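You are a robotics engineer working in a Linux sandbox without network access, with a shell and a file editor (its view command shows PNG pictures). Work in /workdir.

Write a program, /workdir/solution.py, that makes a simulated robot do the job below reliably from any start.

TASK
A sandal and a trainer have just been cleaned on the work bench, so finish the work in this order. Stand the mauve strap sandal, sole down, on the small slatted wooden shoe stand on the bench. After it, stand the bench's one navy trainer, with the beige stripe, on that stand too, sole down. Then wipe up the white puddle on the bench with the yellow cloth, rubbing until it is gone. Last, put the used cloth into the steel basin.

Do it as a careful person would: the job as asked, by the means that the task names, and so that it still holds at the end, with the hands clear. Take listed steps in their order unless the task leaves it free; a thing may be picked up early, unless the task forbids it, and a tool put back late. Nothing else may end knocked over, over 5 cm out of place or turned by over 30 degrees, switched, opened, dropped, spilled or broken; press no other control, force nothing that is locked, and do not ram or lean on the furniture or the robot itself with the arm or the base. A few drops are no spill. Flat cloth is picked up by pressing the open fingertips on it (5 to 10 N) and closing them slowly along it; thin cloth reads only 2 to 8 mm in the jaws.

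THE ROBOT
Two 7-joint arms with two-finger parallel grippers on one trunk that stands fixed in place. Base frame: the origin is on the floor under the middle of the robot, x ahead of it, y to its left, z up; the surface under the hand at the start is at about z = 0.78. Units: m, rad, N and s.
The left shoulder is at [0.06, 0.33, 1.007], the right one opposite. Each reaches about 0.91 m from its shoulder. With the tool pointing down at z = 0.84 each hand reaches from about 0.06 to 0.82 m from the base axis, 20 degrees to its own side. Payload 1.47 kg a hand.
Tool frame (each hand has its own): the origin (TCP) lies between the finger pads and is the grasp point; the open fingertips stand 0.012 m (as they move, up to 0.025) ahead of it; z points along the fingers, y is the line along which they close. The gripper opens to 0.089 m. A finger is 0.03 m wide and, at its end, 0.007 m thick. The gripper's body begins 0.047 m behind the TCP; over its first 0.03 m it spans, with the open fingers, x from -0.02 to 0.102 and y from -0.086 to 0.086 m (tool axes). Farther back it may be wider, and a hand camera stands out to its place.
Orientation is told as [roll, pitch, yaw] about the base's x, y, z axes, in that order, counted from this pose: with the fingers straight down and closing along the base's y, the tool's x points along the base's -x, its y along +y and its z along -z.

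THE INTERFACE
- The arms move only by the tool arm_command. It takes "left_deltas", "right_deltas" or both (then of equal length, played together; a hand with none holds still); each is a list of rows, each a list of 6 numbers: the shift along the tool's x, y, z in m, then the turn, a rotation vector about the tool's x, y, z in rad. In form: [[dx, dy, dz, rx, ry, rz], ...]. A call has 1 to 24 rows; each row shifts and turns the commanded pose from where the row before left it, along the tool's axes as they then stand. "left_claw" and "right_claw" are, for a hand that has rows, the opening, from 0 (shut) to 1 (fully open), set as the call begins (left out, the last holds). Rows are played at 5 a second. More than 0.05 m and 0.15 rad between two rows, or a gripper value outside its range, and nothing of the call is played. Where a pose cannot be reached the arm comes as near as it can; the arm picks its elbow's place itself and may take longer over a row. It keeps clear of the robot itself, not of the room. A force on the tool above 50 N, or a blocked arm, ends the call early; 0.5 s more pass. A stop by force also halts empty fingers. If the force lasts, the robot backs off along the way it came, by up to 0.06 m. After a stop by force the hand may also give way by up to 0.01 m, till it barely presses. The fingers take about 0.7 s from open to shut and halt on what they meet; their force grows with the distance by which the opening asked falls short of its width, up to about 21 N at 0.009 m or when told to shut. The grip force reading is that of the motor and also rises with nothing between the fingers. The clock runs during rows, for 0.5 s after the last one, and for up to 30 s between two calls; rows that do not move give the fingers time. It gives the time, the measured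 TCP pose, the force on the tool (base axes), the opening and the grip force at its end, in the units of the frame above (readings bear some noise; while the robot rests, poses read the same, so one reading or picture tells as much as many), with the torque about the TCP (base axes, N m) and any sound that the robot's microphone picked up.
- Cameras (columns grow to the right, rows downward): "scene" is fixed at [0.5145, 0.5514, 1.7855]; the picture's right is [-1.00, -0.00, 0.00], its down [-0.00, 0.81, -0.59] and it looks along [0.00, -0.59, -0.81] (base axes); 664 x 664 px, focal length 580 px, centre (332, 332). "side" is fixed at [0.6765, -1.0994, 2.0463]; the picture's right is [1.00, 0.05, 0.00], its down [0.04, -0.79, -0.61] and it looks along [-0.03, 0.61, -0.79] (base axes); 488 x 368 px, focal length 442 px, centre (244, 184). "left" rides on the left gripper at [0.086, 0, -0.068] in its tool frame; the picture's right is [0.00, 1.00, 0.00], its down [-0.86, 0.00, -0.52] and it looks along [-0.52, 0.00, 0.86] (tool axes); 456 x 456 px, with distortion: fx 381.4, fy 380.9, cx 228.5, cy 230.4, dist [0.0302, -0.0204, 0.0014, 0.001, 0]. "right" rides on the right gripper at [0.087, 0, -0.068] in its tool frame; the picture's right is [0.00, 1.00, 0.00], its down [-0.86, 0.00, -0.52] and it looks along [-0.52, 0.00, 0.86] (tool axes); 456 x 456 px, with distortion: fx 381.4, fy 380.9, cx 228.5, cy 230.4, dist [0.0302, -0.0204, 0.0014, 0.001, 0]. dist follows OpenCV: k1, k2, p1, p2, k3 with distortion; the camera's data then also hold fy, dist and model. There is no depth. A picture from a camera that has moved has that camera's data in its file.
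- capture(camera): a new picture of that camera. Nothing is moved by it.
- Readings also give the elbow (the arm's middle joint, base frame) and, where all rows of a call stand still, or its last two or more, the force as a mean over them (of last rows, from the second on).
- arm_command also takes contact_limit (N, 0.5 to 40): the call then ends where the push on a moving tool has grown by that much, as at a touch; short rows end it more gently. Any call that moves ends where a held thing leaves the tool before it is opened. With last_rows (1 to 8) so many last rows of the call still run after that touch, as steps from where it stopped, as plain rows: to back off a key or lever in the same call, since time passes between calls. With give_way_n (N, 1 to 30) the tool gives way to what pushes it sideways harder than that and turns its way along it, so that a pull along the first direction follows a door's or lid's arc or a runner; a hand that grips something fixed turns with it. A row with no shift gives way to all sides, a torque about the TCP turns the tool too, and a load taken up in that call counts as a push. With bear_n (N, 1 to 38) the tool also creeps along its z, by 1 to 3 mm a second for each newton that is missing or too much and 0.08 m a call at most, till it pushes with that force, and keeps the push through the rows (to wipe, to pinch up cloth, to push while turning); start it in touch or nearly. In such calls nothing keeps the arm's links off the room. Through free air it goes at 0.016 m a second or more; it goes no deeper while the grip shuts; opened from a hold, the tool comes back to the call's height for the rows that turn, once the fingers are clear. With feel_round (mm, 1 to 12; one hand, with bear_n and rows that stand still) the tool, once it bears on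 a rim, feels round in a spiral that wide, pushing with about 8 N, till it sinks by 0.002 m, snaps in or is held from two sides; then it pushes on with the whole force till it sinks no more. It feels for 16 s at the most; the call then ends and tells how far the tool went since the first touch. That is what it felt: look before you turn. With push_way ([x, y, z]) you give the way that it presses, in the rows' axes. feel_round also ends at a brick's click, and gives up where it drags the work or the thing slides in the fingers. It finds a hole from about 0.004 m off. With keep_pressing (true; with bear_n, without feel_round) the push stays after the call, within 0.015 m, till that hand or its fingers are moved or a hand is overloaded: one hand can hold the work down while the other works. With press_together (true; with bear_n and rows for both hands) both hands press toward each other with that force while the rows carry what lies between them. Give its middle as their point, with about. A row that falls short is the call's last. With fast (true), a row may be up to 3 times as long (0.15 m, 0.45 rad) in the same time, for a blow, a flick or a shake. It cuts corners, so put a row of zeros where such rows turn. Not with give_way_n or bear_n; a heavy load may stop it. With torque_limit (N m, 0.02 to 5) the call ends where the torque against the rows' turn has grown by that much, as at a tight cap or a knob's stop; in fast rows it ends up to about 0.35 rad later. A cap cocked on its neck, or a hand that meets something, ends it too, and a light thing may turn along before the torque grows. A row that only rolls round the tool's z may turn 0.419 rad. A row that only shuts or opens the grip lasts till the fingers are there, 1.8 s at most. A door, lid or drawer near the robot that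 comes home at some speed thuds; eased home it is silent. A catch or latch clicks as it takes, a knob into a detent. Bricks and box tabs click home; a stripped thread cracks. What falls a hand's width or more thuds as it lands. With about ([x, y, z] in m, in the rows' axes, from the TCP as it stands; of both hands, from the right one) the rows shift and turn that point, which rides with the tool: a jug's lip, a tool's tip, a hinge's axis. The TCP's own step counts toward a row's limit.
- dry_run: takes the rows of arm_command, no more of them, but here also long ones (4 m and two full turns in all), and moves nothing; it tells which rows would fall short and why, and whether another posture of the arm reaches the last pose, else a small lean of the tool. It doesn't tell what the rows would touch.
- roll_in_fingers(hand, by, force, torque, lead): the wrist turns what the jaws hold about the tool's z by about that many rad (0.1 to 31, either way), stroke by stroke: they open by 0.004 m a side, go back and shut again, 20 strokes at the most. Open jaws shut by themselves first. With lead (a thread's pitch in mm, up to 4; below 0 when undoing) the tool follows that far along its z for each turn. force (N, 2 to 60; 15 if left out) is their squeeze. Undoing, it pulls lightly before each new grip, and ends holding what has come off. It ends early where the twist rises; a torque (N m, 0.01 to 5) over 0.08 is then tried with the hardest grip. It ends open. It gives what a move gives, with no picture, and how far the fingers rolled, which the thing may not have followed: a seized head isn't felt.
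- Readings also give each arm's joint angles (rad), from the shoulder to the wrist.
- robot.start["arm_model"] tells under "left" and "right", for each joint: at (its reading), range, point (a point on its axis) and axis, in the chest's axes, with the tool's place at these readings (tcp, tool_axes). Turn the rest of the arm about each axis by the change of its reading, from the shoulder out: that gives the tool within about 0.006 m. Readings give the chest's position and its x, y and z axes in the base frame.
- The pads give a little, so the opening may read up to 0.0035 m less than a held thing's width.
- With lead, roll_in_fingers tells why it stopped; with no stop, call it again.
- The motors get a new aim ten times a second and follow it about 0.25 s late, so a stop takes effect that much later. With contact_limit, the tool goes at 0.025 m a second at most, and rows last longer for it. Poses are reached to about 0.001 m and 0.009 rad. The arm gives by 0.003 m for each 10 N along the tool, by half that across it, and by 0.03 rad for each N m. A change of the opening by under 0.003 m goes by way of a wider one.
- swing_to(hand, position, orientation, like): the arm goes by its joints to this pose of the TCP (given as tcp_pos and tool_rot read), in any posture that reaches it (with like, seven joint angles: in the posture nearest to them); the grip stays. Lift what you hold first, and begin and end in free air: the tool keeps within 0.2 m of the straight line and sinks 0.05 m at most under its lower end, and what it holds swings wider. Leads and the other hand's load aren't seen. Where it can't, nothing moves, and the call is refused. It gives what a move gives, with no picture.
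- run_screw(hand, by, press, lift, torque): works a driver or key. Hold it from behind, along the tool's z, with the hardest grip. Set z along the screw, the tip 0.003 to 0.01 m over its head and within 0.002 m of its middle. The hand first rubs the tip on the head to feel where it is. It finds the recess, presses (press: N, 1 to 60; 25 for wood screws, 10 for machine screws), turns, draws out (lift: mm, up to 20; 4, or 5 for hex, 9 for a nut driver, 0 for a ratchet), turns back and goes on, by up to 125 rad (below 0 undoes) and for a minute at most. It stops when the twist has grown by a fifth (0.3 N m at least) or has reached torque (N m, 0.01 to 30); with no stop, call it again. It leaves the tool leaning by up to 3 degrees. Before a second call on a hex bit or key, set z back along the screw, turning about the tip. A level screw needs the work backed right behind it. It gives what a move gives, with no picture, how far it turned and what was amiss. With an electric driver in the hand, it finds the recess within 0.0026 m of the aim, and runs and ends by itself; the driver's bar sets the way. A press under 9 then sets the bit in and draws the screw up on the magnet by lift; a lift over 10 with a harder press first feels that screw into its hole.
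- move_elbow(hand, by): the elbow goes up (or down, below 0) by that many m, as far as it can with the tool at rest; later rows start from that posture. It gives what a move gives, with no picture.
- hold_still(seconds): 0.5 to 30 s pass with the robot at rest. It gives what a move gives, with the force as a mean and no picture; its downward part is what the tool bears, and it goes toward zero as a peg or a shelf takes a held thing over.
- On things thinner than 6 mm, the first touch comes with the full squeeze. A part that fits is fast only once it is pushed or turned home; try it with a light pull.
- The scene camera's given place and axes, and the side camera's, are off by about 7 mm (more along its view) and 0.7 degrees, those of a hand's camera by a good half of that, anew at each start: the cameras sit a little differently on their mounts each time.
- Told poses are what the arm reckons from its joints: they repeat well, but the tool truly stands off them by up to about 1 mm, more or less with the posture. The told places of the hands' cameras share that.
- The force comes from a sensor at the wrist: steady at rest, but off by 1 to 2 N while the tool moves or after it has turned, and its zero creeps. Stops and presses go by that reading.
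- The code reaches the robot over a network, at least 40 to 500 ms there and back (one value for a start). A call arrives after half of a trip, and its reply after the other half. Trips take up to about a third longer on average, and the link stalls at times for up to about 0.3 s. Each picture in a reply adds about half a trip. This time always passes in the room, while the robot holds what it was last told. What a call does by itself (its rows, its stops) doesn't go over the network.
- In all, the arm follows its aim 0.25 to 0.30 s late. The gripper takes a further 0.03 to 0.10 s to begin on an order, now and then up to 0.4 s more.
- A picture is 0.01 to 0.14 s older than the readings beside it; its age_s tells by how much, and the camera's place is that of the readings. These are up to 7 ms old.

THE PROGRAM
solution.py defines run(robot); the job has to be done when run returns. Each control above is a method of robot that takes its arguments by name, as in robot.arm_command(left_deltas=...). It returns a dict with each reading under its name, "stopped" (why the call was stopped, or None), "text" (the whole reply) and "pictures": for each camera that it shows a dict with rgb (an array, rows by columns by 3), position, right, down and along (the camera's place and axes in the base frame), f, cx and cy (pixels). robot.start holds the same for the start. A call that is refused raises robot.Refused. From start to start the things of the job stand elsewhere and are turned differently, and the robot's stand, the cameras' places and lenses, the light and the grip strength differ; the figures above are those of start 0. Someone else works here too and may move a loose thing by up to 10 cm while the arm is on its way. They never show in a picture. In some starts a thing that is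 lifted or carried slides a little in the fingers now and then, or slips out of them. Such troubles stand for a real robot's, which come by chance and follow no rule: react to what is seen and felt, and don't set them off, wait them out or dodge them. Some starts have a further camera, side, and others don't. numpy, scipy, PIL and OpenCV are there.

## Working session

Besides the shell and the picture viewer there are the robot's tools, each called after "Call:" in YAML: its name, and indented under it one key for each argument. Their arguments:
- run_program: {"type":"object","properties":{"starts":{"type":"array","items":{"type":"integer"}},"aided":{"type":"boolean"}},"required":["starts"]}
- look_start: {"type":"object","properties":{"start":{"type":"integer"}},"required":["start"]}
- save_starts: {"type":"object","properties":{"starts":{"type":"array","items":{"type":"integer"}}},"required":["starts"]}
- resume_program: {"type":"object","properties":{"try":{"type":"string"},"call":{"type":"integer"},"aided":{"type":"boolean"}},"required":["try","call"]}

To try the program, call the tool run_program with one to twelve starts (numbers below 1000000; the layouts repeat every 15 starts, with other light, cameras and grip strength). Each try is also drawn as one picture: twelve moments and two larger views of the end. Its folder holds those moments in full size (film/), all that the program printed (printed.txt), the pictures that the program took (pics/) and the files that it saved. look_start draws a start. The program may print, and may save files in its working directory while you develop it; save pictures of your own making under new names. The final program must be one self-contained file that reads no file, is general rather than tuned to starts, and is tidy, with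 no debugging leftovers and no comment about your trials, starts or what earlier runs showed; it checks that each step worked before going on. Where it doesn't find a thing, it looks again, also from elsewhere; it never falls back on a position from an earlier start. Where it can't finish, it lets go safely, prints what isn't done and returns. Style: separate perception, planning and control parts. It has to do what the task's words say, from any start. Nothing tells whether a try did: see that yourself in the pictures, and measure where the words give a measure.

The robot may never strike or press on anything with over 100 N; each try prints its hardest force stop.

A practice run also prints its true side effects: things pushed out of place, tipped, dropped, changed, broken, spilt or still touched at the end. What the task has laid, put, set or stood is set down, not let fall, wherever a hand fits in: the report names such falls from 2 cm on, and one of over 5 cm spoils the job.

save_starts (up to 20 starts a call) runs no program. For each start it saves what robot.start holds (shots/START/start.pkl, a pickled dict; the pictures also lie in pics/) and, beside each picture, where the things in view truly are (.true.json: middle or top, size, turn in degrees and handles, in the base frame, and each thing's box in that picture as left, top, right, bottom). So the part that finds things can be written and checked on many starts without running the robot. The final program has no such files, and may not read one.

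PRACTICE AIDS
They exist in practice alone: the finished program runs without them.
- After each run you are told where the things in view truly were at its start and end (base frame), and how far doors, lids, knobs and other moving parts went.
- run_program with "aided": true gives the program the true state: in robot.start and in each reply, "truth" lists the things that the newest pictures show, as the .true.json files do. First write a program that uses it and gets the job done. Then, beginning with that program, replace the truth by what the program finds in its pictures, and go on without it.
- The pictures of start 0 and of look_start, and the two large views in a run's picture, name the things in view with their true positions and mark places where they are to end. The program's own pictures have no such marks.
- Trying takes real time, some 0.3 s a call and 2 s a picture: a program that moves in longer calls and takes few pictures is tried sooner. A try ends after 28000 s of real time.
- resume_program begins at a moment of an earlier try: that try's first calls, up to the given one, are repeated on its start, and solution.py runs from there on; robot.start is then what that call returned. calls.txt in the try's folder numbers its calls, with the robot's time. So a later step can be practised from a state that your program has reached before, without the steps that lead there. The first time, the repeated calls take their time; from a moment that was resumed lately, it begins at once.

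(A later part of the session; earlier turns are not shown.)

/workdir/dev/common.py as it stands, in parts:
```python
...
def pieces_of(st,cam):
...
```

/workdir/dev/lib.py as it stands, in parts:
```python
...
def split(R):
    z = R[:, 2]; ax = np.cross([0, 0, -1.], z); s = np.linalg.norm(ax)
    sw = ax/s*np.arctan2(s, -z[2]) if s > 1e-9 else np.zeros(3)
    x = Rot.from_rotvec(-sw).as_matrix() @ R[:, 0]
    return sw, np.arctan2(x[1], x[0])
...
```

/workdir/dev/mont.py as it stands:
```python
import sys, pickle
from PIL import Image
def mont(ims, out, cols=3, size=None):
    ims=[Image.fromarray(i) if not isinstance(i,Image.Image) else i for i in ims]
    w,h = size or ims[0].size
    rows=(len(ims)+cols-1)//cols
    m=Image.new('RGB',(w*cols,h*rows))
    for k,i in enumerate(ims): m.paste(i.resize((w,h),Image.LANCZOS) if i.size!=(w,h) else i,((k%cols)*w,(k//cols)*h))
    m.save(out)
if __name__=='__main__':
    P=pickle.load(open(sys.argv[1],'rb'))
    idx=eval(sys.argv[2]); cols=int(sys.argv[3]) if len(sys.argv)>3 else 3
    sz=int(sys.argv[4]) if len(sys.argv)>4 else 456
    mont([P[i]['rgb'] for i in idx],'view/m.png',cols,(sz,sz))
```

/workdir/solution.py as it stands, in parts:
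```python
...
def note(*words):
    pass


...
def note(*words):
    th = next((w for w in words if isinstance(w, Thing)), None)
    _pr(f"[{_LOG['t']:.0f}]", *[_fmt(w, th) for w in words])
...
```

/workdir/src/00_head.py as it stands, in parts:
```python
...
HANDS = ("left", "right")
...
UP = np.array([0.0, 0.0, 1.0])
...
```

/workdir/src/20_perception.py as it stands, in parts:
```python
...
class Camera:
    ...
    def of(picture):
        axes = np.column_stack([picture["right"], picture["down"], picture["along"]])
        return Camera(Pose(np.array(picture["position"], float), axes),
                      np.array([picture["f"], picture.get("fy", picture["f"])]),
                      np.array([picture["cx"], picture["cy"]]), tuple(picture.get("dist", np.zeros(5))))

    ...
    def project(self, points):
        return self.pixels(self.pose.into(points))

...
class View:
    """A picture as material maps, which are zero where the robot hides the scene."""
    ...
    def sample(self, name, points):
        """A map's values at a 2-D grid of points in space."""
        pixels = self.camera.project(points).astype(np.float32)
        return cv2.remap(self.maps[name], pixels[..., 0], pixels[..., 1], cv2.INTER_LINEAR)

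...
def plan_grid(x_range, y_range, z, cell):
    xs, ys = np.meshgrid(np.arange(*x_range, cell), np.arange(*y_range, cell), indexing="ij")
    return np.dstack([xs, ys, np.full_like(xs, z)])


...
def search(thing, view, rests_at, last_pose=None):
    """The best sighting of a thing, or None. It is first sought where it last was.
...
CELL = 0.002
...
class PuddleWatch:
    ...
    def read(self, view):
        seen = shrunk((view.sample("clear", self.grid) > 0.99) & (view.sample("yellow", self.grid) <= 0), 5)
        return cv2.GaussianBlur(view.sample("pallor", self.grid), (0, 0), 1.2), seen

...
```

```bash
cd /workdir && cat src/30_planning.py src/40_control.py
```

```text
# ======================================================================== planning

TRAVEL_Z = BENCH_Z + 0.23
CLUTTER_Z = BENCH_Z + 0.1
HOVER = 0.075
CLOTH_HANG = 0.2
LONGEST_REACH = 0.636
HAND_CAMERA = np.array([0.086, 0.0, -0.068])
HAND_CAMERA_AXIS = np.array([-0.518, 0.0, 0.855])


@dataclass(frozen=True)
class Grip:
    """Where a shoe is held, in its frame, with the fingers closing across it.
    `leans` gives the allowed leans (degrees) of the tool toward its own x, for x along the toe and along
    the heel, and `flex` how much the lean may change on the way. `widths` bounds the opening in a
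    sound hold. `sag` is how much lower than at rest the shoe's lowest point hangs when carried."""
    point: tuple
    leans: tuple
    flex: float
    widths: tuple
    sag: float

    def tool(self, backward, lean):
        return Pose(np.array(self.point), tool_axes(np.pi * backward, np.radians(lean)))


STRAP_PINCH = Grip((-0.022, 0.002, 0.068), ((-10, 0, 10, 20, 30, 40), (0, 10, 20, 30, 40, 48)), 20, (0.0015, 0.02), 0.045)
FOLD_PINCH = replace(STRAP_PINCH, point=(-0.022, 0.0, 0.057), sag=0.055)
SOLE_WAIST = Grip((-0.022, 0.0, 0.026), ((-10, 0, 10, 20, 30, 40), (0, 10, 20, 30, 40)), 0, (0.06, 0.082), 0.015)
TRAINER_WAIST = Grip((-0.012, 0.0, 0.061), ((-10, 0, 10, 20, 26), (12, 20, 30)), 0, (0.07, 0.086), 0.015)
GRIPS = {SANDAL: (STRAP_PINCH,), CREASED_SANDAL: (SOLE_WAIST, FOLD_PINCH), TRAINER: (TRAINER_WAIST,)}


def posture(hand, tool):
    """With the elbow up: the wrist's distance from the shoulder, its bend, the tool's lean out
    of the arm's plane, its twist, and the elbow's place."""
    wrist = wrist_point(hand, tool) - SHOULDER[hand]
    span, azimuth = np.linalg.norm(wrist), bearing(wrist)
    rise = np.arctan2(wrist[2], np.hypot(*wrist[:2]))
    slope = rise - np.arccos(np.clip((span ** 2 + FOREARM ** 2 - UPPER_ARM ** 2) / (2 * span * FOREARM), -1, 1))
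    along = tool.R[:, 2]
    bend = slope - FOREARM_CRANK + np.pi / 2 - np.arctan2(along @ level(azimuth), -along[2])
    sideways = abs(np.arcsin(along @ level(azimuth + np.pi / 2)))
    twist = wrap(swing_and_heading(tool.R)[1] - azimuth)
    elbow = SHOULDER[hand] + wrist - FOREARM * (np.cos(slope) * level(azimuth) + np.sin(slope) * UP)
    return span, bend, sideways, twist, elbow


def strain(hand, tool):
    """0 for an easy pose, more toward the arm's limits, infinite beyond them."""
    span, bend, sideways, twist, _ = posture(hand, tool)
    from_axis = np.linalg.norm((wrist_point(hand, tool) - SHOULDER[hand])[:2])
    if span > LONGEST_REACH or from_axis < 0.12 or bend < -0.35 or abs(twist) > 2.6:
        return np.inf
    return (max(0, span - 0.59) / 0.046) ** 2 + max(0, abs(twist) - 1.8) + 2 * max(0, 0.5 + sideways - bend) \
        + 10 * max(0, 0.2 - from_axis) + 10 * (bend < -0.1)


def path(hand, start, end, step, start_twist=None):
    """Tool poses on the straight way from start to end, turning the way that the wrist allows."""
    (swing0, heading0), (swing1, _) = swing_and_heading(start.R), swing_and_heading(end.R)
    azimuth0, azimuth1 = (bearing(wrist_point(hand, pose) - SHOULDER[hand]) for pose in (start, end))
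    near = azimuth0 + (posture(hand, start)[3] if start_twist is None else start_twist)
    heading0 = near + wrap(heading0 - near)
    heading1 = azimuth0 + wrap(azimuth1 - azimuth0) + posture(hand, end)[3]
    rotation = abs(heading1 - heading0) + np.linalg.norm(swing1 - swing0)
    count = int(max(1, np.ceil(np.linalg.norm(end.p - start.p) / step), np.ceil(rotation / min(0.13, 3.3 * step))))
    return [Pose(start.p + t * (end.p - start.p),
                 turn(swing0 + t * (swing1 - swing0)) @ tool_axes(heading0 + t * (heading1 - heading0)))
            for t in np.arange(1, count + 1) / count]


def park_pose(hand):
    azimuth = np.radians(72 if hand == "left" else -72)
    return Pose(SHOULDER[hand] + 0.38 * level(azimuth) + 0.08 * UP, tool_axes(azimuth))


def view_pose(hand, target, distance, slant=0.0):
    """An easy pose from which the hand's camera sees the target, about `slant` off straight down."""
    azimuth = bearing(target - SHOULDER[hand])
    options = []
    for lean, back in product(np.radians(np.arange(0, 76, 6)), (0.0, 0.05, 0.1, 0.2, 0.3)):
        axes = tool_axes(azimuth, lean)
        tool = Pose(target - axes @ (distance * HAND_CAMERA_AXIS + HAND_CAMERA) - back * level(azimuth), axes)
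        tool = tool.at_height(max(tool.p[2], TRAVEL_Z))
        options.append((2 * strain(hand, tool) + abs(lean - 0.56 - slant) + 8 * back, tool))
    cost, tool = min(options, key=lambda option: option[0])
    return tool if np.isfinite(cost) else None


def footprint(thing, pose):
    """Points along the edge of the area that a thing covers."""
    length, width = thing.size[0] / 2, thing.size[1] / 2
    sides = box(np.linspace(-0.8 * length, 0.8 * length, 5), (-width, width), (0,))
    return pose.out(np.vstack([sides, box((-length, length), (0,), (0,))]))


def displacement(thing, before, after):
    return np.linalg.norm(footprint(thing, after) - footprint(thing, before), axis=1).max()


def distance_to(thing, pose, points, flat=False):
    """Signed distance of each point from a thing's bounding shape, or from its plan if `flat`."""
    local = pose.into(points)
    if thing is BASIN:
        beyond = np.hypot(local[..., :1], local[..., 1:2]) - BASIN_RADIUS
    else:
        beyond = np.abs(local[..., :2]) - np.array(thing.size[:2]) / 2
    if not flat:
        beyond = np.concatenate([beyond, local[..., 2:] - thing.size[2]], axis=-1)
    return np.linalg.norm(np.maximum(beyond, 0), axis=-1) + np.minimum(beyond.max(axis=-1), 0)


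def gripper_points(width):
    return np.vstack(GRIPPER_BODY + finger_pieces(width))


def clearance(points, obstacles, flat=False):
    return min((distance_to(thing, pose, points, flat).min() for thing, pose in obstacles), default=1.0)


def crowding(gap, wanted):
    """0 while a gap is as wide as wanted, steeply more below that."""
    return (max(0, wanted - gap) / (0.5 * wanted)) ** 2


def stands_on(stand, shoe, margin=0.0):
    """Whether a shoe is at the stand's top with the length of its sole over the slats."""
    sole = shoe.out(box((-0.09, 0.09), (-0.025, 0.025), (0,)))
    return abs(shoe.p[2] - BENCH_Z - STAND.size[2]) < 0.01 and distance_to(STAND, stand, sole, True).max() < -margin


def stand_slots(stand):
    """Poses for a shoe across the stand, each with a cost for being near its edges."""
    for along, across, heading, skew in product(np.array([-15, -13, -10, -6, -2, 2, 6, 10, 13, 15]) / 100, (0, -0.015, 0.015, -0.028, 0.028),
                                                (np.pi / 2, -np.pi / 2), (0, -0.15, 0.15)):
        slot = stand @ upright((along, across, STAND.size[2]), heading + skew)
        if abs(along) + 0.13 * abs(skew) < 0.151 and across * stand.R[0, 1] <= 0:
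            yield slot, 25 * abs(across) + 1500 * across ** 2 + 3 * abs(skew) + 15 * max(0, abs(along) - 0.12)


@dataclass(frozen=True)
class Transfer:
    """`hold` and `release` are the tool in the shoe's frame as it is taken and as it is set down,
    `slot` is the shoe's place in the stand's frame."""
    hand: str
    grip: Grip
    hold: Pose
    release: Pose
    slot: Pose
    cost: float


def raised(pose, height):
    """A shoe's pose when it has been lifted and levelled."""
    return standing(pose.p[2] + height, pose)


def carry_path(shoe, plan, start, end, obstacles):
    """Tool poses from over `start` to over `end` that keep the shoe just clear of all that it passes."""
    way = [start] + path(plan.hand, start, end, 0.025)
    places = np.array([tool.p[:2] for tool in way])
    lowest = []
    for tool in way:
        hanging = upright(tool.p, swing_and_heading(tool.R)[1] - swing_and_heading(plan.hold.R)[1])
        edge = footprint(shoe, hanging @ upright(-plan.hold.p))
        tops = [pose.p[2] + thing.size[2] + 0.015 for thing, pose in obstacles
                if distance_to(thing, pose, edge, True).min() < 0.025]
        if np.linalg.norm((tool.p - end.p)[:2]) > 0.06:
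            tops.append(CLUTTER_Z)
        lowest.append(max(tops, default=CLUTTER_Z) + plan.grip.sag + plan.hold.p[2])
    ramps = np.array(lowest) - 0.7 * np.linalg.norm(places[:, None] - places, axis=2)
    return [tool.at_height(z) for tool, z in zip(way, ramps.max(axis=1))]


def transfer_options(shoe, grip, pose, stand, others, hands):
    """Ways to take a shoe from `pose` to a free place on the stand, costed by their two ends alone."""
    gripper = gripper_points(FULL_OPENING)
    shelved = [(thing, place) for thing, place in others if place.p[2] > BENCH_Z + 0.03]
    slots = []
    for slot, cost in stand_slots(stand):
        gap = clearance(footprint(shoe, slot), shelved, True)
        if gap > 0.012:
            slots.append((slot, cost + crowding(gap, 0.06) + 1.5 * np.linalg.norm(slot.p - pose.p)))
    for hand, backward in product(hands, (0, 1)):
        picks = {}
        for lean in grip.leans[backward]:
            pick, lifted = (place @ grip.tool(backward, lean) for place in (pose, raised(pose, 0.1 + grip.sag)))
            cost = strain(hand, pick) + strain(hand, lifted) + 0.02 * abs(lean) \
                + crowding(clearance(pick.out(gripper), others + [(STAND, stand)]), 0.015)
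            if np.isfinite(cost):
                picks[lean] = cost, posture(hand, pick)[3]
        for last_lean in grip.leans[backward]:
            firsts = [(cost + 0.04 * abs(lean - last_lean), twist, lean) for lean, (cost, twist) in picks.items()
                      if abs(lean - last_lean) <= grip.flex]
            if not firsts:
                continue
            pick_cost, twist, lean = min(firsts)
            hold, release = grip.tool(backward, lean), grip.tool(backward, last_lean)
            for slot, slot_cost in slots:
                place = slot @ release
                cost = pick_cost + slot_cost + strain(hand, place.shifted((grip.sag + 0.015) * UP))
                if np.isfinite(cost):
                    cost += strain(hand, place) + crowding(clearance(place.out(gripper), others), 0.02) \
                        + 0.3 * abs(posture(hand, place)[3] - twist)
                    yield Transfer(hand, grip, hold, release, stand.inverse() @ slot, cost)


def plan_transfer(shoe, grip, pose, stand, others, hands=HANDS, hindrances=()):
    """The easiest way to take a shoe to the stand, or None. `hindrances` rate how a slot hampers later work."""
    options = [replace(option, cost=option.cost + sum(rate(option.slot) for rate in hindrances))
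               for option in transfer_options(shoe, grip, pose, stand, others, hands)]
    best = None
    for option in sorted(options, key=lambda option: option.cost):
        if best is not None and option.cost > best.cost:
            break
        start, end = raised(pose, 0.0) @ option.hold, stand @ option.slot @ option.release
        way = carry_path(shoe, option, start, end, others + [(STAND, stand)])
        cost = option.cost + 0.3 * max(strain(option.hand, tool) for tool in way[::2])
        if cost < (np.inf if best is None else best.cost):
            best = replace(option, cost=cost)
    return best


def room_for(shoe, grip, pose, stand):
    """A function that tells how hard it is to bring this shoe once another one stands in a given slot."""
    easiest = {}
    for option in transfer_options(shoe, grip, pose, stand, [], HANDS):
        along = round(option.slot.p[0], 3)
        easiest[along] = min(option.cost, easiest.get(along, np.inf))
    return lambda slot: min([20.0] + [cost + 3 * crowding(abs(along - slot.p[0]) - 0.1, 0.07) for along, cost in easiest.items()])


def room_to_wipe(shoe, puddle, stand):
    """A function that tells how much this shoe, in a given slot, crowds the hand that wipes."""
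    wet = stand.into(puddle.points[::40])
    return lambda slot: 1.5 * crowding(distance_to(shoe, slot, wet, True).min(), 0.1)


def way_out(shoe, pose, stand):
    """A small level shift that frees a shoe which lies against the stand."""
    edge = footprint(shoe, pose)
    if pose.p[2] > BENCH_Z + 0.03 or distance_to(STAND, stand, edge, True).min() > 0.015:
        return np.zeros(3)
    shifts = [0.015 * level(stand.heading + quarter * np.pi / 2) for quarter in range(4)]
    return max(shifts, key=lambda shift: distance_to(STAND, stand, edge + shift, True).min())


def plan_press(hand, points, width, obstacles, lift, facing=None):
    """The cost, and the tool axes, of pressing the fingertips on each of `points`. The tool leans
    between outward and the heading `facing`; without one, only so that both fingertips meet the surface."""
    points = np.array(points)
    extremes = points[np.unique([points[:, :2].argmin(axis=0), points[:, :2].argmax(axis=0)])]
    azimuth = bearing(points.mean(axis=0) - SHOULDER[hand])
    gripper = gripper_points(width) - (0, 0, fingertip_length(width))
    towards = [None] if facing is None else azimuth + wrap(facing - azimuth) * np.array([0.0, 0.5, 1.0])
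    options = []
    for twist, lean, toward in product(np.radians(np.arange(-135, 136, 15)), np.radians((0, 8, 16, 24, 32)), towards):
        axes = tool_axes(azimuth + twist, lean, toward)
        tips = extremes - fingertip_length(width) * axes[:, 2]
        cost = max(strain(hand, Pose(tip + z * UP, axes)) for tip in tips for z in (0, lift)) + 2.5 * lean + 0.1 * abs(twist)
        if np.isfinite(cost):
            cost += 2 * crowding(clearance(points[:, None] + gripper @ axes.T, obstacles), 0.03)
        options.append((cost, axes))
    return min(options, key=lambda option: option[0])


def along_strokes(corners):
    return np.vstack([np.linspace(a, b, 5) for a, b in zip(corners, corners[1:])])


def pinch_spot(cloth, stand, basin, obstacles):
    """The point under the cloth, on the bench, the stand or the basin's floor, where it is best pinched."""
    points = cloth.points
    room = np.min([distance_to(thing, pose, points, True) for thing, pose in obstacles], axis=0)
    on_stand = np.min([-distance_to(STAND, stand, points, True)]
                      + [distance_to(thing, pose, points, True) for thing, pose in obstacles if thing is not STAND], axis=0)
    in_basin = 0.07 - np.linalg.norm(basin.into(points)[:, :2], axis=1)
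    rooms = np.array([room, on_stand, in_basin])
    support, index = np.unravel_index(np.argmax(cloth.depths - 3 * np.maximum(0, 0.05 - rooms)), rooms.shape)
    return np.array([*points[index, :2], BENCH_Z + (0.0, STAND.size[2], 0.003)[support]]), (None, STAND, BASIN)[support]


def wiping_strokes(wet, margin, crosswise, stand, obstacles):
    """The corners of back-and-forth strokes over the wet points, kept a little off the obstacles."""
    frame = upright(wet.mean(axis=0), stand.heading + (np.pi / 2 if crosswise else 0))
    local = frame.into(wet)
    low, high = local.min(axis=0) - margin, local.max(axis=0) + margin
    corners = []
    for index, y in enumerate(np.linspace(low[1], high[1], int(np.ceil((high[1] - low[1]) / 0.025)) + 1)):
        lane = frame.out(box(np.linspace(low[0], high[0], 30), (y,), (0,)))
        lane = [point for point in lane if clearance(point, obstacles, True) > 0.045]
        corners += [lane[0], lane[-1]][::1 if index % 2 else -1] if lane else []
    return np.array(corners)


def plan_stand_by(hand, wet, view, stand):
    """A pose over the bench in which the arm and its hanging cloth leave a fixed camera's view of the wet place free."""
    centre = wet.mean(axis=0)
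    around = np.vstack([centre + scale * (wet[::7] - centre) for scale in (1.5, 2.3)])
    options = []
    for along, back in product((-0.4, -0.3, -0.22, 0.22, 0.3, 0.4), (0.0, 0.04)):
        point = centre + along * stand.R[:, 0] - back * level(bearing(stand.p - centre)) + CLOTH_HANG * UP
        for lean in (0.0, 0.35):
            tool = Pose(point, tool_axes(bearing(point - SHOULDER[hand]), lean))
            pieces = arm_pieces(hand, tool, posture(hand, tool)[4]) + [tool.out(piece) for piece in GRIPPER_BODY] \
                + [point + box((-0.05, 0.05), (-0.05, 0.05), (0.0, -CLOTH_HANG))]
            options.append((30 * view.share_hidden(around, pieces) + strain(hand, tool) + 2 * abs(along) + 5 * back + lean
                            + 2 * abs(point[1] - SHOULDER[hand][1]), tool))
    return min(options, key=lambda option: option[0])[1]


def plan_drop(hand, basin):
    """The pose over the basin, and the lowest pose in it, from which to let the cloth go."""
    azimuth = bearing(basin.p - SHOULDER[hand])
    gripper = gripper_points(0.6 * FULL_OPENING)
    options = []
    for lean, short in product(np.radians(np.arange(0, 56, 5)), (0.0, 0.01, 0.02, 0.035)):
        axes = tool_axes(azimuth, lean)
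        tool = Pose(basin.p - short * level(azimuth) - 0.02 * axes[:, 2], axes)
        local = basin.into(tool.out(gripper))
        wall = np.interp(np.hypot(local[:, 0], local[:, 1]), (0.05, 0.095), (0.02, BASIN.size[2] + 0.012))
        low = tool.shifted((wall - local[:, 2]).max() * UP)
        high = tool.at_height(BENCH_Z + BASIN.size[2] + CLOTH_HANG - 0.01)
        options.append((strain(hand, low) + strain(hand, high) + 2 * lean + 40 * short, high, low))
    return min(options, key=lambda option: option[0])


def detour(start, end, stand):
    """Points to pass on the way so that a hanging cloth goes round the stand, not over it."""
    corners = stand.out(box((-0.31, 0.31), (-0.22, 0.22), (0,)))
    routes = [[]] + [[np.array([*corner[:2], end[2]])] for corner in corners if corner[0] < stand.p[0]]

    def cost(route):
        stops = [start] + route + [end]
        points = np.vstack([np.linspace(a, b, 15) for a, b in zip(stops, stops[1:])])
        length = np.linalg.norm(np.diff(points, axis=0), axis=1)
        return length.sum() + 60 * length @ np.maximum(0, 0.07 - distance_to(STAND, stand, points[1:], True))
    return min(routes, key=cost)


# ======================================================================== control

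DONE, TOUCHED, LOST, FAILED = "done", "touched", "lost", "failed"
STILL = [0.0] * 6
MOST_ROWS = 24


def rows_through(start, poses):
    steps = [a.inverse() @ b for a, b in zip([start] + poses, poses)]
    return [[float(v) for v in np.r_[step.p, Rotation.from_matrix(step.R).as_rotvec()]] for step in steps]


class Rig:
    """Moves the arms to poses in the base frame and keeps the latest readings."""

    def __init__(self, robot):
        self.robot = robot
        self.reading = robot.start
        self.aim = {hand: self.tool(hand) for hand in HANDS}
        self.twist_sign = {}
        for hand in HANDS:
            model = robot.start["arm_model"][hand]
            self.twist_sign[hand] = -np.sign(np.dot(model["axis"][-1], model["tool_axes"][2]))

    def tool(self, hand):
        axes = Rotation.from_euler("xyz", self.reading[hand + "_tool_rot"]).as_matrix() @ np.diag([-1.0, 1.0, -1.0])
        return Pose(np.array(self.reading[hand + "_tcp_pos"], float), axes)

    def width(self, hand):
        return self.reading[hand + "_gripper_width"]

    def elbow(self, hand):
        return np.array(self.reading[hand + "_elbow"], float)

    def twist(self, hand):
        return self.twist_sign[hand] * self.reading[hand + "_joint angles"][-1]

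    def play(self, hand, rows, **options):
        try:
            self.reading = self.robot.arm_command(**{hand + "_deltas": rows}, **options)
        except self.robot.Refused:
            return FAILED
        stopped = self.reading["stopped"] or ""
        if "left the tool" in stopped:
            return LOST
        if "as much as was asked" in stopped:
            return TOUCHED
        return FAILED if stopped or "out of reach" in self.reading["text"] else DONE

    def follow(self, hand, poses, **options):
        """Pass through closely spaced poses and come to rest at the last."""
        rows = rows_through(self.aim[hand], poses) + [STILL]
        outcome = DONE
        while rows and outcome == DONE:
            outcome = self.play(hand, rows[:MOST_ROWS], **options)
            rows = rows[MOST_ROWS:]
        measured = self.tool(hand)
        on_aim = outcome == DONE and np.linalg.norm(measured.p - poses[-1].p) < 0.003 and "bear_n" not in options
        self.aim[hand] = poses[-1] if on_aim else measured
        return outcome

    def move(self, hand, *targets, step=0.04, **options):
        """Go by straight lines through the targets, `step` a row."""
        poses, twist = [], self.twist(hand)
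        for start, target in zip((self.aim[hand],) + targets, targets):
            poses += path(hand, start, target, step, twist)
            twist = None
        return self.follow(hand, poses, **options)

    def grip(self, hand, opening, **options):
        outcome = self.play(hand, [STILL] * (6 if options else 1), **{hand + "_claw": opening}, **options)
        if options or outcome != DONE:
            self.aim[hand] = self.tool(hand)
        return outcome

    def raise_elbow(self, hand):
        droop = (posture(hand, self.aim[hand])[4] - self.elbow(hand))[2]
        if droop > 0.015:
            with suppress(self.robot.Refused):
                self.reading = self.robot.move_elbow(hand=hand, by=float(droop))
            self.aim[hand] = self.tool(hand)

    def travel(self, hand, target):
        """Take the empty hand up, across at a safe height, and to the target."""
        here = self.aim[hand]
        stops = [here.at_height(TRAVEL_Z)] if here.p[2] < TRAVEL_Z - 0.01 else []
        outcome = self.move(hand, *stops, target.at_height(max(target.p[2], TRAVEL_Z)), step=0.045)
        self.raise_elbow(hand)
        if outcome == DONE and target.p[2] < TRAVEL_Z:
            outcome = self.move(hand, target, step=0.025)
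        return outcome

    def park(self, hand):
        if np.linalg.norm(self.aim[hand].p - park_pose(hand).p) > 0.02:
            self.travel(hand, park_pose(hand))

    def press_along(self, hand, points, force, step):
        """Slide the tool through level points while it presses down on what is under it."""
        poses, here = [], self.aim[hand]
        for point in points:
            poses += path(hand, here, Pose(point, here.R).at_height(here.p[2]), step)
            here = poses[-1]
        return self.follow(hand, poses, bear_n=force, push_way=[float(v) for v in -UP @ here.R])
```

```bash
cd /workdir && cat src/50_job.py; cat dev/build.sh dev/debug_tail.py
```

```text
# ======================================================================== the job

ATTEMPTS = 8
MOST_PASSES = 9
THINGS = {thing.name: thing for thing in (STAND, SANDAL, TRAINER, BASIN)}


def note(*words):
    pass


class Job:
    def __init__(self, robot):
        self.rig = Rig(robot)
        self.eyes = Eyes(robot, self.rig)
        self.poses = {}
        self.dropped = set()
        self.failures = Counter()
        self.puddle = None
        self.wiping_hand = None

    # ---- keeping track of the things

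    @property
    def stand(self):
        return self.poses[STAND.name]

    def known(self, *left_out):
        names = [thing.name for thing in left_out if thing is not None]
        return [(THINGS[name], pose) for name, pose in self.poses.items() if name not in names]

    def rests_at(self, thing, spot):
        """The ways in which a thing may lie at about this place."""
        if thing not in GRIPS:
            return [partial(standing, BENCH_Z)]
        outside = distance_to(STAND, self.stand, spot, True)
        rests = [(partial(standing, BENCH_Z), outside > -0.06),
                 (partial(standing, BENCH_Z + STAND.size[2]), outside < 0.06),
                 (partial(propped, thing, self.stand), thing.name in self.dropped and -0.06 < outside < 0.14)]
        return [rest for rest, possible in rests if possible]

    def use(self, hand):
        self.rig.park(HANDS[hand == "left"])

    def nearer_hand(self, point):
        return min(HANDS, key=lambda hand: np.linalg.norm(point - SHOULDER[hand]))

    def look_down(self, hand, target, distance, slant=0.0):
        pose = view_pose(hand, target, distance, slant)
        if pose is not None:
            self.use(hand)
            self.rig.travel(hand, pose)
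        return self.eyes.look(hand)

    def views_all_round(self):
        """Ever more views of the bench: fixed cameras, again with the arms aside, then the hands' cameras."""
        if any(np.linalg.norm(self.rig.aim[hand].p - park_pose(hand).p) > 0.02 for hand in HANDS):
            yield self.eyes.look("scene")
        for hand in HANDS:
            self.rig.park(hand)
        for name in self.eyes.fixed:
            yield self.eyes.look(name)
        for x, y in product((0.45, 0.75), (0.55, 0.2, -0.15, -0.5)):
            target = np.array([x, y, BENCH_Z])
            yield self.look_down(self.nearer_hand(target), target, 0.48)

    def find(self, name, detect):
        for view in self.views_all_round():
            found = detect(view)
            if found is not None:
                return found
        raise GiveUp(f"the {name} is nowhere to be seen")

    def sight(self, thing, view):
        """See a thing in a view and remember its pose."""
        sighting = search(thing, view, partial(self.rests_at, thing), self.poses.get(thing.name))
        if sighting is not None:
            self.poses[thing.name] = sighting.pose
        note("sight", thing, sighting)
        return sighting

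    def locate(self, thing):
        return self.find(thing.name, lambda view: self.sight(thing, view)).pose

    def inspect(self, thing, hand):
        """Measure a thing closely with a hand's camera, from further angles if it does not show well."""
        for slant in (0.0, 0.4, -0.35):
            middle = self.poses[thing.name].p + 0.5 * thing.size[2] * UP
            sighting = self.sight(thing, self.look_down(hand, middle, 0.13 + 0.8 * thing.size[0] + 0.1 * abs(slant), slant))
            if sighting is not None and sighting.seen > 0.75 and sighting.match > thing.good_match:
                return sighting
        return None

    def survey(self):
        for hand in HANDS:
            self.rig.park(hand)
        self.locate(STAND)
        scene = self.eyes.look("scene")
        rough = self.sight(STAND, scene)
        close = self.inspect(STAND, "left")
        if rough is not None and close is not None and np.linalg.norm(close.pose.p - rough.pose.p) < 0.06:
            self.eyes.bias["scene"] = close.pose.p - rough.pose.p
            scene.camera = scene.camera.shifted(self.eyes.bias["scene"])
        for thing in (SANDAL, TRAINER, BASIN):
            self.sight(thing, scene)
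        self.puddle = find_puddle(scene, self.occupied)

    def recheck(self, thing):
        """Notice with the scene camera if a large thing has been moved; tells whether it has."""
        view, before = self.eyes.look("scene"), self.poses[thing.name]
        now = fit(thing, before, view, 0.032, 0.001)
        moved = displacement(thing, before, now) > 0.04 and is_sound(thing, judge(thing, now, view))
        note("recheck", thing, judge(thing, now, view), moved)
        if moved:
            for other, pose in self.known():
                if other is thing or thing is STAND and stands_on(before, pose):
                    self.poses[other.name] = now @ before.inverse() @ pose
        return moved

    # ---- the shoes

    def plan_shoe(self, shoe, hands):
        """The easiest transfer, or None. A grip counts as harder each time that it fails."""
        hindrances = []
        if shoe is not TRAINER and TRAINER.name in self.poses:
            hindrances.append(room_for(TRAINER, TRAINER_WAIST, self.poses[TRAINER.name], self.stand))
        if self.puddle is not None:
            hindrances.append(room_to_wipe(shoe, self.puddle, self.stand))
        plans = [plan_transfer(shoe, grip, self.poses[shoe.name], self.stand, self.known(shoe, STAND), hands, hindrances)
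                 for grip in GRIPS[shoe]]
        return min(filter(None, plans), default=None,
                   key=lambda plan: plan.cost + 2 * GRIPS[shoe].index(plan.grip) + 4 * self.failures[plan.grip])

    def hover_over(self, shoe, plan):
        pose = self.poses[shoe.name]
        self.use(plan.hand)
        return self.rig.travel(plan.hand, (pose @ plan.hold).shifted(HOVER * pose.R[:, 2])) == DONE

    def still_there(self, shoe, hand):
        """Whether the hovering hand sees the shoe where it was measured; if so, its place is refined."""
        expected, view = self.poses[shoe.name], self.eyes.look(hand)
        sighting = judge(shoe, fit(shoe, expected, view, 0.008), view)
        note("hover", shoe, sighting)
        offset = expected.inverse() @ sighting.pose
        if sighting.match < shoe.good_match or np.any(np.abs((*offset.p[:2], offset.heading)) > (0.022, 0.009, 0.1)):
            return False
        self.poses[shoe.name] = expected @ upright((0.0, 0.7 * offset.p[1], 0.0), 0.5 * offset.heading)
        return True

    def holds(self, hand, grip):
        return grip.widths[0] < self.rig.width(hand) < grip.widths[1]

    def pick_up(self, shoe, plan):
        rig, hand, grip, pose = self.rig, plan.hand, plan.grip, self.poses[shoe.name]
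        pick = pose @ plan.hold
        rig.move(hand, pick.shifted((HOVER - 0.02) * pose.R[:, 2]), step=0.02)
        if rig.move(hand, pick, step=0.01, contact_limit=5) != DONE:
            return False
        rig.grip(hand, 0.0)
        if not self.holds(hand, grip):
            return False
        freeing = way_out(shoe, pose, self.stand) + 0.008 * UP
        slope = np.linalg.norm(pose.R[:2, 2])
        lifted = raised(pose.shifted(freeing), 0.03 + 0.15 * slope) @ plan.hold
        return rig.move(hand, pick.shifted(freeing), lifted, step=0.012) == DONE and self.holds(hand, grip)

    def carry_and_set_down(self, shoe, plan):
        rig, hand, grip = self.rig, plan.hand, plan.grip
        for _ in range(3):
            place = self.stand @ plan.slot @ plan.release
            way = carry_path(shoe, plan, rig.aim[hand], place, self.known(shoe))
            if rig.move(hand, *way, step=0.03) != DONE or not self.holds(hand, grip):
                return False
            if not self.recheck(STAND):
                break
        outcome = rig.move(hand, place.shifted(-0.004 * UP), step=0.01, contact_limit=5)
        self.poses[shoe.name] = self.stand @ plan.slot
        return outcome in (DONE, TOUCHED) and self.holds(hand, grip)

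    def let_go(self, hand, lower=False):
        """Open the hand and rise; with `lower`, first set down whatever it holds where it is."""
        rig = self.rig
        if lower and 0.0015 < rig.width(hand) < FULL_OPENING - 0.002:
            rig.move(hand, rig.aim[hand].at_height(BENCH_Z + 0.025), step=0.01, contact_limit=5)
        if rig.width(hand) < FULL_OPENING - 0.002:
            rig.grip(hand, 1.0)
        if rig.aim[hand].p[2] < TRAVEL_Z - 0.01:
            rig.move(hand, rig.aim[hand].at_height(TRAVEL_Z), step=0.025)

    def transfer(self, shoe, plan):
        """Take the shoe under the hovering hand to its slot and let go; tells whether it was set down there."""
        set_down = self.pick_up(shoe, plan) and self.carry_and_set_down(shoe, plan)
        note("set down", set_down)
        self.let_go(plan.hand, lower=not set_down)
        if not set_down:
            self.dropped.add(shoe.name)
            self.failures[plan.grip] += 1
        return set_down

    def shelve(self, shoe, set_down=False):
        """Bring a shoe to the stand, till a close look shows it standing where it was set down."""
        hand, doubted = self.nearer_hand(self.stand.p), None
        for attempts_left in range(ATTEMPTS, -1, -1):
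            if not set_down:
                self.locate(shoe)
                plan = self.plan_shoe(shoe, HANDS)
                hand = plan.hand if plan else self.nearer_hand(self.poses[shoe.name].p)
            expected, sighting = self.poses[shoe.name], self.inspect(shoe, hand)
            if sighting is None:
                set_down = False
                continue
            shelved = stands_on(self.stand, sighting.pose)
            if shelved and (set_down and displacement(shoe, expected, sighting.pose) < 0.06 or attempts_left == 0):
                return
            plan = self.plan_shoe(shoe, (hand,)) or self.plan_shoe(shoe, HANDS)
            note("plan", plan)
            if shelved and plan is None:
                return
            set_down = False
            if attempts_left and plan is not None and self.hover_over(shoe, plan):
                hand = plan.hand
                measured_twice = doubted is not None and displacement(shoe, doubted, sighting.pose) < 0.01
                doubted = sighting.pose
                if self.still_there(shoe, hand) or measured_twice:
                    set_down, doubted = self.transfer(shoe, plan), None
                    shoe = CREASED_SANDAL if shoe is SANDAL else shoe
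        raise GiveUp(f"the {shoe.name} could not be stood on the stand")

    # ---- the cloth

    def occupied(self, points):
        return np.min([distance_to(thing, pose, points, True) for thing, pose in self.known()], axis=0) < 0.02

    def holds_cloth(self, hand):
        return 0.0012 < self.rig.width(hand) < 0.02

    def plan_rub(self, hand, points):
        return plan_press(hand, points, 0.0, self.known(), CLOTH_HANG, bearing(self.stand.p - points.mean(axis=0)))

    def choose_wiping_hand(self, cloth, puddle):
        def cost(hand):
            return min(50, plan_press(hand, [cloth.heart], FULL_OPENING, self.known(), CLOTH_HANG)[0]) \
                + min(50, self.plan_rub(hand, puddle.points[::50])[0]) \
                + min(50, plan_drop(hand, self.poses[BASIN.name])[0])
        return min(HANDS, key=cost)

    def pinch_cloth(self, hand):
        rig = self.rig
        cloth = find_cloth(self.look_down(hand, self.find("cloth", find_cloth).heart, 0.32))
        if cloth is None:
            return False
        spot, support = pinch_spot(cloth, self.stand, self.poses[BASIN.name], self.known())
        width = FULL_OPENING * (0.6 if support is BASIN else 1.0)
        cost, axes = plan_press(hand, [spot], width, self.known(support), CLOTH_HANG)
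        note("cloth", spot, cloth.area, cost)
        pick = Pose(spot - fingertip_length(width) * axes[:, 2], axes)
        if not np.isfinite(cost) or rig.travel(hand, pick.shifted(0.11 * UP)) != DONE:
            return False
        if self.eyes.look(hand).sample("yellow", plan_grid(*(spot[:2, None] + (-0.01, 0.01)), spot[2] + 0.02, CELL)).mean() < 0:
            return False
        rig.grip(hand, width / FULL_OPENING)
        rig.move(hand, pick.shifted(-0.005 * UP), step=0.01, contact_limit=4)
        rig.grip(hand, 0.0, bear_n=5)
        lifted = rig.aim[hand].at_height(BENCH_Z + CLOTH_HANG + (0.0 if support is None else BASIN.size[2]))
        return self.holds_cloth(hand) and rig.move(hand, lifted, step=0.025) == DONE and self.holds_cloth(hand)

    def take_cloth(self, hand):
        for _ in range(ATTEMPTS):
            if self.holds_cloth(hand):
                return
            self.let_go(hand)
            if self.pinch_cloth(hand):
                return
        raise GiveUp("the cloth could not be picked up")

    def carry_cloth(self, hand, *targets):
        here = self.rig.aim[hand]
        round_stand = [Pose(point, here.R) for point in detour(here.p, targets[0].p, self.stand)]
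        return self.rig.move(hand, *round_stand, *targets, step=0.03) == DONE and self.holds_cloth(hand)

    def rub(self, hand, wet, margin, crosswise):
        """One pass of strokes over the wet place; tells whether it was made in full."""
        rig = self.rig
        strokes = wiping_strokes(wet, margin, crosswise, self.stand, self.known())
        cost, axes = self.plan_rub(hand, along_strokes(strokes)) if len(strokes) else (np.inf, None)
        note("rub", cost, len(strokes))
        if not np.isfinite(cost):
            raise GiveUp("the puddle is out of reach")
        back = -fingertip_length(0.0) * axes[:, 2]
        first = Pose(wet.mean(axis=0) + back, axes)
        if not self.carry_cloth(hand, first.at_height(BENCH_Z + CLOTH_HANG), first.shifted(0.04 * UP)):
            return False
        rig.move(hand, first.shifted(-0.005 * UP), step=0.01, contact_limit=4)
        outcome = rig.press_along(hand, list(strokes + back) + [first.p], 7, 0.02)
        rig.move(hand, rig.aim[hand].at_height(BENCH_Z + CLOTH_HANG), step=0.03)
        return outcome == DONE and self.holds_cloth(hand)

    def wipe(self):
        """Rub till a further pass finds nothing left to take up."""
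        for hand in HANDS:
            self.rig.park(hand)
        puddle = self.find("puddle", lambda view: find_puddle(view, self.occupied))
        self.locate(BASIN)
        hand = self.wiping_hand = self.choose_wiping_hand(self.find("cloth", find_cloth), puddle)
        scene = self.eyes.look("scene")
        watch = PuddleWatch(scene, puddle, self.occupied)
        self.inspect(BASIN, hand)
        wet = (find_puddle(self.look_down(hand, puddle.heart, 0.32), self.occupied) or puddle).points
        stand_by = plan_stand_by(hand, wet, scene, self.stand)
        note("puddle", hand, puddle.heart, puddle.area, stand_by.p)
        passes = 0
        for _ in range(MOST_PASSES):
            self.take_cloth(hand)
            if not (self.rub(hand, wet, min(-0.015 + 0.015 * passes, 0.01), passes % 2) and self.carry_cloth(hand, stand_by)):
                continue
            passes += 1
            traces = watch.traces(self.eyes.look("scene"))
            note("traces", len(traces))
            if len(traces) == 0:
                return
            if passes > 2:
                wet = np.vstack([wet, traces])
        if passes == 0:
            raise GiveUp("the puddle could not be rubbed")
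        print("Not done in full: marks still show where the puddle was.")

    def lay_in_basin(self, hand):
        rig = self.rig
        for _ in range(3):
            cost, high, low = plan_drop(hand, self.poses[BASIN.name])
            note("drop", cost, low.p)
            if not np.isfinite(cost):
                raise GiveUp("the basin is out of reach")
            if not self.carry_cloth(hand, high):
                return False
            if not self.recheck(BASIN):
                break
        outcome = rig.move(hand, low, step=0.015, contact_limit=6)
        laid = outcome in (DONE, TOUCHED) and self.holds_cloth(hand)
        rig.grip(hand, 0.6)
        rig.move(hand, high, step=0.025)
        return laid

    def cloth_is_in_basin(self, hand):
        basin = self.poses[BASIN.name]
        view = self.look_down(hand, basin.p + 0.04 * UP, 0.33)
        cloth = find_cloth(view, BENCH_Z + BASIN.size[2])
        note("in basin", cloth and np.percentile(distance_to(BASIN, basin, cloth.points, True), [50, 95, 100]))
        return cloth is not None and np.mean(distance_to(BASIN, basin, cloth.points, True) < 0) > 0.95

    def put_cloth_away(self):
        hand = self.wiping_hand
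        for _ in range(ATTEMPTS):
            self.take_cloth(hand)
            laid = self.lay_in_basin(hand)
            self.let_go(hand)
            if laid and self.cloth_is_in_basin(hand):
                return
        raise GiveUp("the cloth is not in the basin")

    # ---- the end

    def confirm_shoes(self):
        """See that both shoes are still where they were put, and put them right if not."""
        self.withdraw()
        self.recheck(STAND)
        scene = self.eyes.look("scene")
        for shoe in (CREASED_SANDAL, TRAINER):
            left_at = self.poses[shoe.name]
            sighting = judge(shoe, fit(shoe, left_at, scene), scene)
            note("confirm", shoe, sighting)
            if not is_sound(shoe, sighting) or displacement(shoe, left_at, sighting.pose) > 0.04:
                self.shelve(shoe, set_down=True)

    def withdraw(self):
        for hand in HANDS:
            self.let_go(hand, lower=True)
            self.rig.park(hand)


def run(robot):
    job = Job(robot)
    steps = [("find the shoe stand", job.survey),
             ("stand the sandal on the stand", lambda: job.shelve(SANDAL)),
             ("stand the trainer on the stand", lambda: job.shelve(TRAINER)),
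             ("wipe up the puddle", job.wipe),
             ("put the cloth in the basin", job.put_cloth_away),
             ("see that the shoes still stand there", job.confirm_shoes)]
    try:
        while steps:
            steps[0][1]()
            steps.pop(0)
    except GiveUp as reason:
        print(f"Stopped because {reason}. Not done: {'; '.join(name for name, _ in steps)}.")
    finally:
        job.withdraw()
#!/bin/bash
cd /workdir; cat src/*.py dev/debug_tail.py $1 > solution.py; python3 -m py_compile solution.py

# ---- DEV ONLY
import pickle as _pk, traceback as _tb
_LOG = {'pics': [], 'truth': None, 'rig': None}
_NAMES={'sandal':'mauve sandal','trainer':'navy trainer','shoe stand':'slatted shoe stand','basin':'steel basin'}
_LINES=[]
def _pr(*a): _LINES.append(' '.join(str(x) for x in a))
def _fmt(w, thing=None):
    if isinstance(w, Thing): return w.name
    if isinstance(w, Sighting):
        s = f'{np.round(w.pose.p,3)} {np.degrees(w.pose.heading):.0f}deg t{np.degrees(np.arccos(min(1,w.pose.R[2,2]))):.0f} m{w.match:.2f} k{w.mark:.2f} a{w.apart:.2f} s{w.seen:.2f}'
        t = {x['name']: x for x in _LOG['truth'] or []}.get(_NAMES[thing.name]) if thing else None
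        if t:
            c = t.get('centre', t.get('top')); tp = upright((c[0], c[1], t.get('foot_top_z', [0.78])[0]), np.radians(t['yaw'] + (0 if thing is STAND else 90)))
            s += f" ERR {np.round(tp.into(w.pose.p)*1000)} {np.degrees(wrap(w.pose.heading-tp.heading)):.0f} tilt {t.get('tilt')}"
        return s
    if isinstance(w, Transfer):
        sw, hd = swing_and_heading(w.hold.R)
        return f'{w.hand} z{w.grip.point[2]} hold hd {np.degrees(hd):.0f} lean {np.round(np.degrees(sw[1]))}>{np.round(np.degrees(swing_and_heading(w.release.R)[0][1]))} slot {np.round(w.slot.p,3)} {np.degrees(w.slot.heading):.0f} cost {w.cost:.2f}'
    if isinstance(w, np.ndarray): return str(np.round(w, 3))
    if isinstance(w, float): return f'{w:.4f}'
    return str(w)
def note(*words):
    th = next((w for w in words if isinstance(w, Thing)), None)
    _pr(f"[{_LOG['t']:.0f}]", *[_fmt(w, th) for w in words])
class _Spy:
    def __init__(s, r): s._r = r; s.start = r.start; s.Refused = r.Refused; _LOG['truth'] = r.start.get('truth'); _LOG['t'] = 0; s.last = r.start
    def __getattr__(s, n):
        f = getattr(s._r, n)
        def g(**k):
            o = f(**k)
            if o.get('truth'): _LOG['truth'] = o['truth']
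            if 'time' in o: _LOG['t'] = o['time']; s.last = o
            if n == 'capture':
                p = dict(o['pictures'][k['camera']]); p['cam'] = k['camera']; p['truth'] = o.get('truth')
                p['state'] = {a: v for a, v in s.last.items() if a not in ('pictures', 'arm_model', 'truth', 'text')}
                _LOG['pics'].append(p); _pr(f"   pic {len(_LOG['pics'])-1} {k['camera']}")
            else:
                h = k.get('hand') or ('left' if 'left_deltas' in k else 'right')
                odd = [f'{a}: {v}' for a, v in o.items() if 'reach' in a or 'short' in a]
                opts = {a: v for a, v in k.items() if 'deltas' not in a and a != 'push_way'}
                if 'time' in o: _pr(f"      {o['time']:.0f} {n[:4]} {h[0]} {opts or ''} p{o[h+'_tcp_pos']} w{o[h+'_gripper_width']} F{o[h+'_contact_force']} q{o[h+'_joint angles']}", ('STOP ' + o['stopped'][:90]) if o['stopped'] else '', odd or '')
            return o
        return g
_run = run
def run(robot):
    try: _run(_Spy(robot))
    except Exception: print('CRASH', _tb.format_exc())
    _pk.dump(_LOG['pics'], open('pics.pkl', 'wb'))
    open('log.txt','w').write('\n'.join(_LINES)+'\n')
```

```bash
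cd /workdir && cat dev/common.py dev/t7.py; ls runs | tail -30; grep -n "cloth\|pic" runs/011_start140/log.txt | grep -v "^[0-9]*:      " | tail -30
```

```text
import sys, pickle, json, glob, time
sys.path.insert(0,'/workdir/dev')
_src=''.join(open(f).read() for f in sorted(glob.glob('/workdir/src/*.py')))
exec(compile(_src,'solution','exec'))
from mont import mont
NAMES={'sandal':'mauve sandal','trainer':'navy trainer','shoe stand':'slatted shoe stand','basin':'steel basin'}
def truth(s):
    seen={}
    for f in sorted(glob.glob(f'/workdir/shots/{s}/pics/*.true.json')):
        for t in json.load(open(f))['things']: seen[t['name']]=t
    return seen
def true_pose(T,thing):
    t=T[NAMES[thing.name]]; c=t.get('centre',t.get('top')); z=t.get('foot_top_z',[0.78])[0]
    return upright((c[0],c[1],z),np.radians(t['yaw']+(0 if thing is STAND else 90)))
def toolpose(st,h): return Pose(np.array(st[h+'_tcp_pos']),Rotation.from_euler('xyz',st[h+'_tool_rot']).as_matrix()@np.diag([-1.,1,-1]))
def pieces_of(st,cam):
    out=[]
    for h in HANDS:
        T=toolpose(st,h); out+=[T.out(p) for p in finger_pieces(st[h+'_gripper_width'])]
        if cam!=h:
            out+=[T.out(p) for p in GRIPPER_BODY]
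            j=[SHOULDER[h]-0.3*UP,SHOULDER[h],np.array(st[h+'_elbow']),wrist_point(h,T),T.out([0,0,-0.25])]
            cube=box(*[(-0.06,0.06)]*3)
            if cam not in HANDS: out+=arm_pieces(h,T,np.array(st[h+'_elbow']))
    return out
def overlay(rgb,view,thing,pose,col=(0,255,0)):
    w,m=view.silhouette(thing,pose)
    for k in m.values():
        cs,_=cv2.findContours(k.astype(np.uint8),cv2.RETR_LIST,cv2.CHAIN_APPROX_NONE,offset=(w[1].start,w[0].start)); cv2.drawContours(rgb,cs,-1,col,1)
    return rgb
from common import *
ims=[]
for s in (140,135,137,143,144,146):
    r=f'011_start{s}'; P=pickle.load(open(f'/workdir/runs/{r}/pics.pkl','rb')); L=open(f'runs/{r}/log.txt').read().split('\n')
    i=[int(a.split()[1]) for a,b in zip(L,L[1:]) if a.startswith('   pic') and '] cloth' in b][0]
    m=colour_maps(P[i]['rgb'])['yellow']>0; im=P[i]['rgb'].copy()
    cs,_=cv2.findContours(m.astype(np.uint8),cv2.RETR_LIST,cv2.CHAIN_APPROX_NONE); cv2.drawContours(im,cs,-1,(0,0,255),1); ims.append(im)
mont(ims[:3],'view/m.png',3,(380,380))
008_start111
008_start112
009_start120
009_start121
009_start122
009_start123
009_start124
009_start125
009_start126
009_start127
009_start128
009_start129
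009_start130
009_start131
010_start120
010_start121
010_start122
010_start123
010_start125
010_start126
010_start127
010_start128
010_start130
010_start131
011_start135
011_start137
011_start140
011_start143
011_start144
011_start146
4:   pic 0 scene
6:   pic 1 scene
9:   pic 2 left
14:   pic 3 scene
17:   pic 4 left
22:   pic 5 left
29:   pic 6 scene
36:   pic 7 left
38:   pic 8 scene
42:   pic 9 right
47:   pic 10 right
55:   pic 11 scene
62:   pic 12 right
65:   pic 13 scene
66:   pic 14 scene
68:   pic 15 scene
69:   pic 16 scene
71:   pic 17 right
74:   pic 18 right
76:   pic 19 scene
78:   pic 20 right
79:[114] cloth [ 0.622 -0.204  0.78 ] 0.0139 0.8600
82:   pic 21 right
95:   pic 22 scene
105:   pic 23 scene
116:   pic 24 scene
120:   pic 25 scene
127:   pic 26 right
130:   pic 27 scene
132:   pic 28 scene
```

```bash
cd /workdir && cat > dev/t9.py <<'EOF'
from common import *
import re
ims=[]
for d in sorted(glob.glob('/workdir/runs/*_start*')):
    try: L=open(d+'/log.txt').read().split('\n')
    except Exception: continue
    idx=[i for i,l in enumerate(L) if '] cloth [' in l]
    if not idx: continue
    P=pickle.load(open(d+'/pics.pkl','rb'))
    for i in idx:
        spot=np.array([float(v) for v in re.search(r'cloth \[(.*?)\]',L[i]).group(1).split()])
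        if len(spot)<3: continue
        j=next((int(l.split()[1]) for l in L[i:] if l.startswith('   pic')),None)
        if j is None: continue
        p=P[j]
        if p['cam'] not in HANDS: continue
        v=View(p['rgb'],Camera.of(p),pieces_of(p['state'],p['cam']))
        a=v.sample("yellow", plan_grid(*(spot[:2, None] + (-0.01, 0.01)), spot[2] + 0.02, CELL)).mean()
        b=v.sample("yellow", plan_grid(*(spot[:2, None] + (-0.02, 0.02)), spot[2] + 0.02, CELL)).mean()
        print(d[-14:],j,round(float(a),2),round(float(b),2))
        if a<0.9:
            m=v.maps['yellow']>0; im=p['rgb'].copy()
            cs,_=cv2.findContours(m.astype(np.uint8),cv2.RETR_LIST,cv2.CHAIN_APPROX_NONE); cv2.drawContours(im,cs,-1,(0,0,255),1)
            c=v.camera.project(spot+0.02*UP); cv2.circle(im,tuple(int(x) for x in c),5,(255,0,0),1); ims.append(im)
if ims: mont(ims[:3],'view/m.png',3,(380,380))
EOF
python3 dev/t9.py
```

```text
ns/006_start12 21 1.0 1.0
uns/006_start2 21 0.89 0.93
uns/006_start6 36 1.0 1.0
ns/007_start19 21 1.0 1.0
ns/007_start20 24 1.0 1.0
ns/007_start22 21 0.87 0.94
ns/007_start23 21 1.0 1.0
ns/007_start24 21 1.0 1.0
ns/007_start26 24 1.0 1.0
s/011_start135 24 1.0 1.0
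s/011_start137 21 0.79 0.91
s/011_start140 21 1.0 1.0
s/011_start143 24 1.0 1.0
s/011_start144 21 1.0 1.0
s/011_start146 21 1.0 1.0
```

```bash
cd /workdir && awk 'length>120 {print FILENAME": "FNR": "length}' src/*.py; cat > dev/unused.py <<'EOF'
import ast,sys,collections
src=open(sys.argv[1]).read(); t=ast.parse(src)
uses=collections.Counter()
for n in ast.walk(t):
    if isinstance(n,ast.Name) and isinstance(n.ctx,ast.Load): uses[n.id]+=1
    if isinstance(n,ast.Attribute) and isinstance(n.ctx,ast.Load): uses[n.attr]+=1
for n in ast.walk(t):
    names=[]
    if isinstance(n,(ast.FunctionDef,ast.ClassDef)): names=[n.name]
    elif isinstance(n,ast.Name) and isinstance(n.ctx,ast.Store): names=[n.id]
    elif isinstance(n,ast.Attribute) and isinstance(n.ctx,ast.Store): names=[n.attr]
    elif isinstance(n,(ast.Import,ast.ImportFrom)): names=[a.asname or a.name for a in n.names]
    for x in names:
        if not uses[x] and not x.startswith('_'): print('unused',x,n.lineno)
for f in ast.walk(t):
    if isinstance(f,ast.FunctionDef):
        loads={n.id for n in ast.walk(f) if isinstance(n,ast.Name) and isinstance(n.ctx,ast.Load)}
        for n in ast.walk(f):
            if isinstance(n,ast.Name) and isinstance(n.ctx,ast.Store) and n.id not in loads and n.id!='_': print('local unused',f.name,n.id,n.lineno)
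        for a in f.args.args:
            if a.arg not in loads and a.arg!='self': print('arg unused',f.name,a.arg)
EOF
cat > dev/build_clean.sh <<'EOF'
#!/bin/bash
cd /workdir
python3 - <<'PY'
import glob,re
s=''.join(open(f).read() for f in sorted(glob.glob('src/*.py')))
s=s.replace('def note(*words):\n    pass\n\n\n','')
s=re.sub(r'^ *note\(.*\)\n','',s,flags=re.M)
assert 'note(' not in s
open('solution.py','w').write(s)
PY
python3 -m py_compile solution.py && python3 dev/unused.py solution.py
EOF
chmod +x dev/build_clean.sh; dev/build_clean.sh
```

```text
src/10_models.py: 133: 125
src/30_planning.py: 29: 122
src/30_planning.py: 137: 141
src/30_planning.py: 233: 130
src/30_planning.py: 263: 125
src/30_planning.py: 279: 124
src/30_planning.py: 300: 121
src/30_planning.py: 310: 122
src/50_job.py: 90: 124
src/50_job.py: 130: 121
src/50_job.py: 260: 128
src/50_job.py: 315: 126
unused run 1436
```

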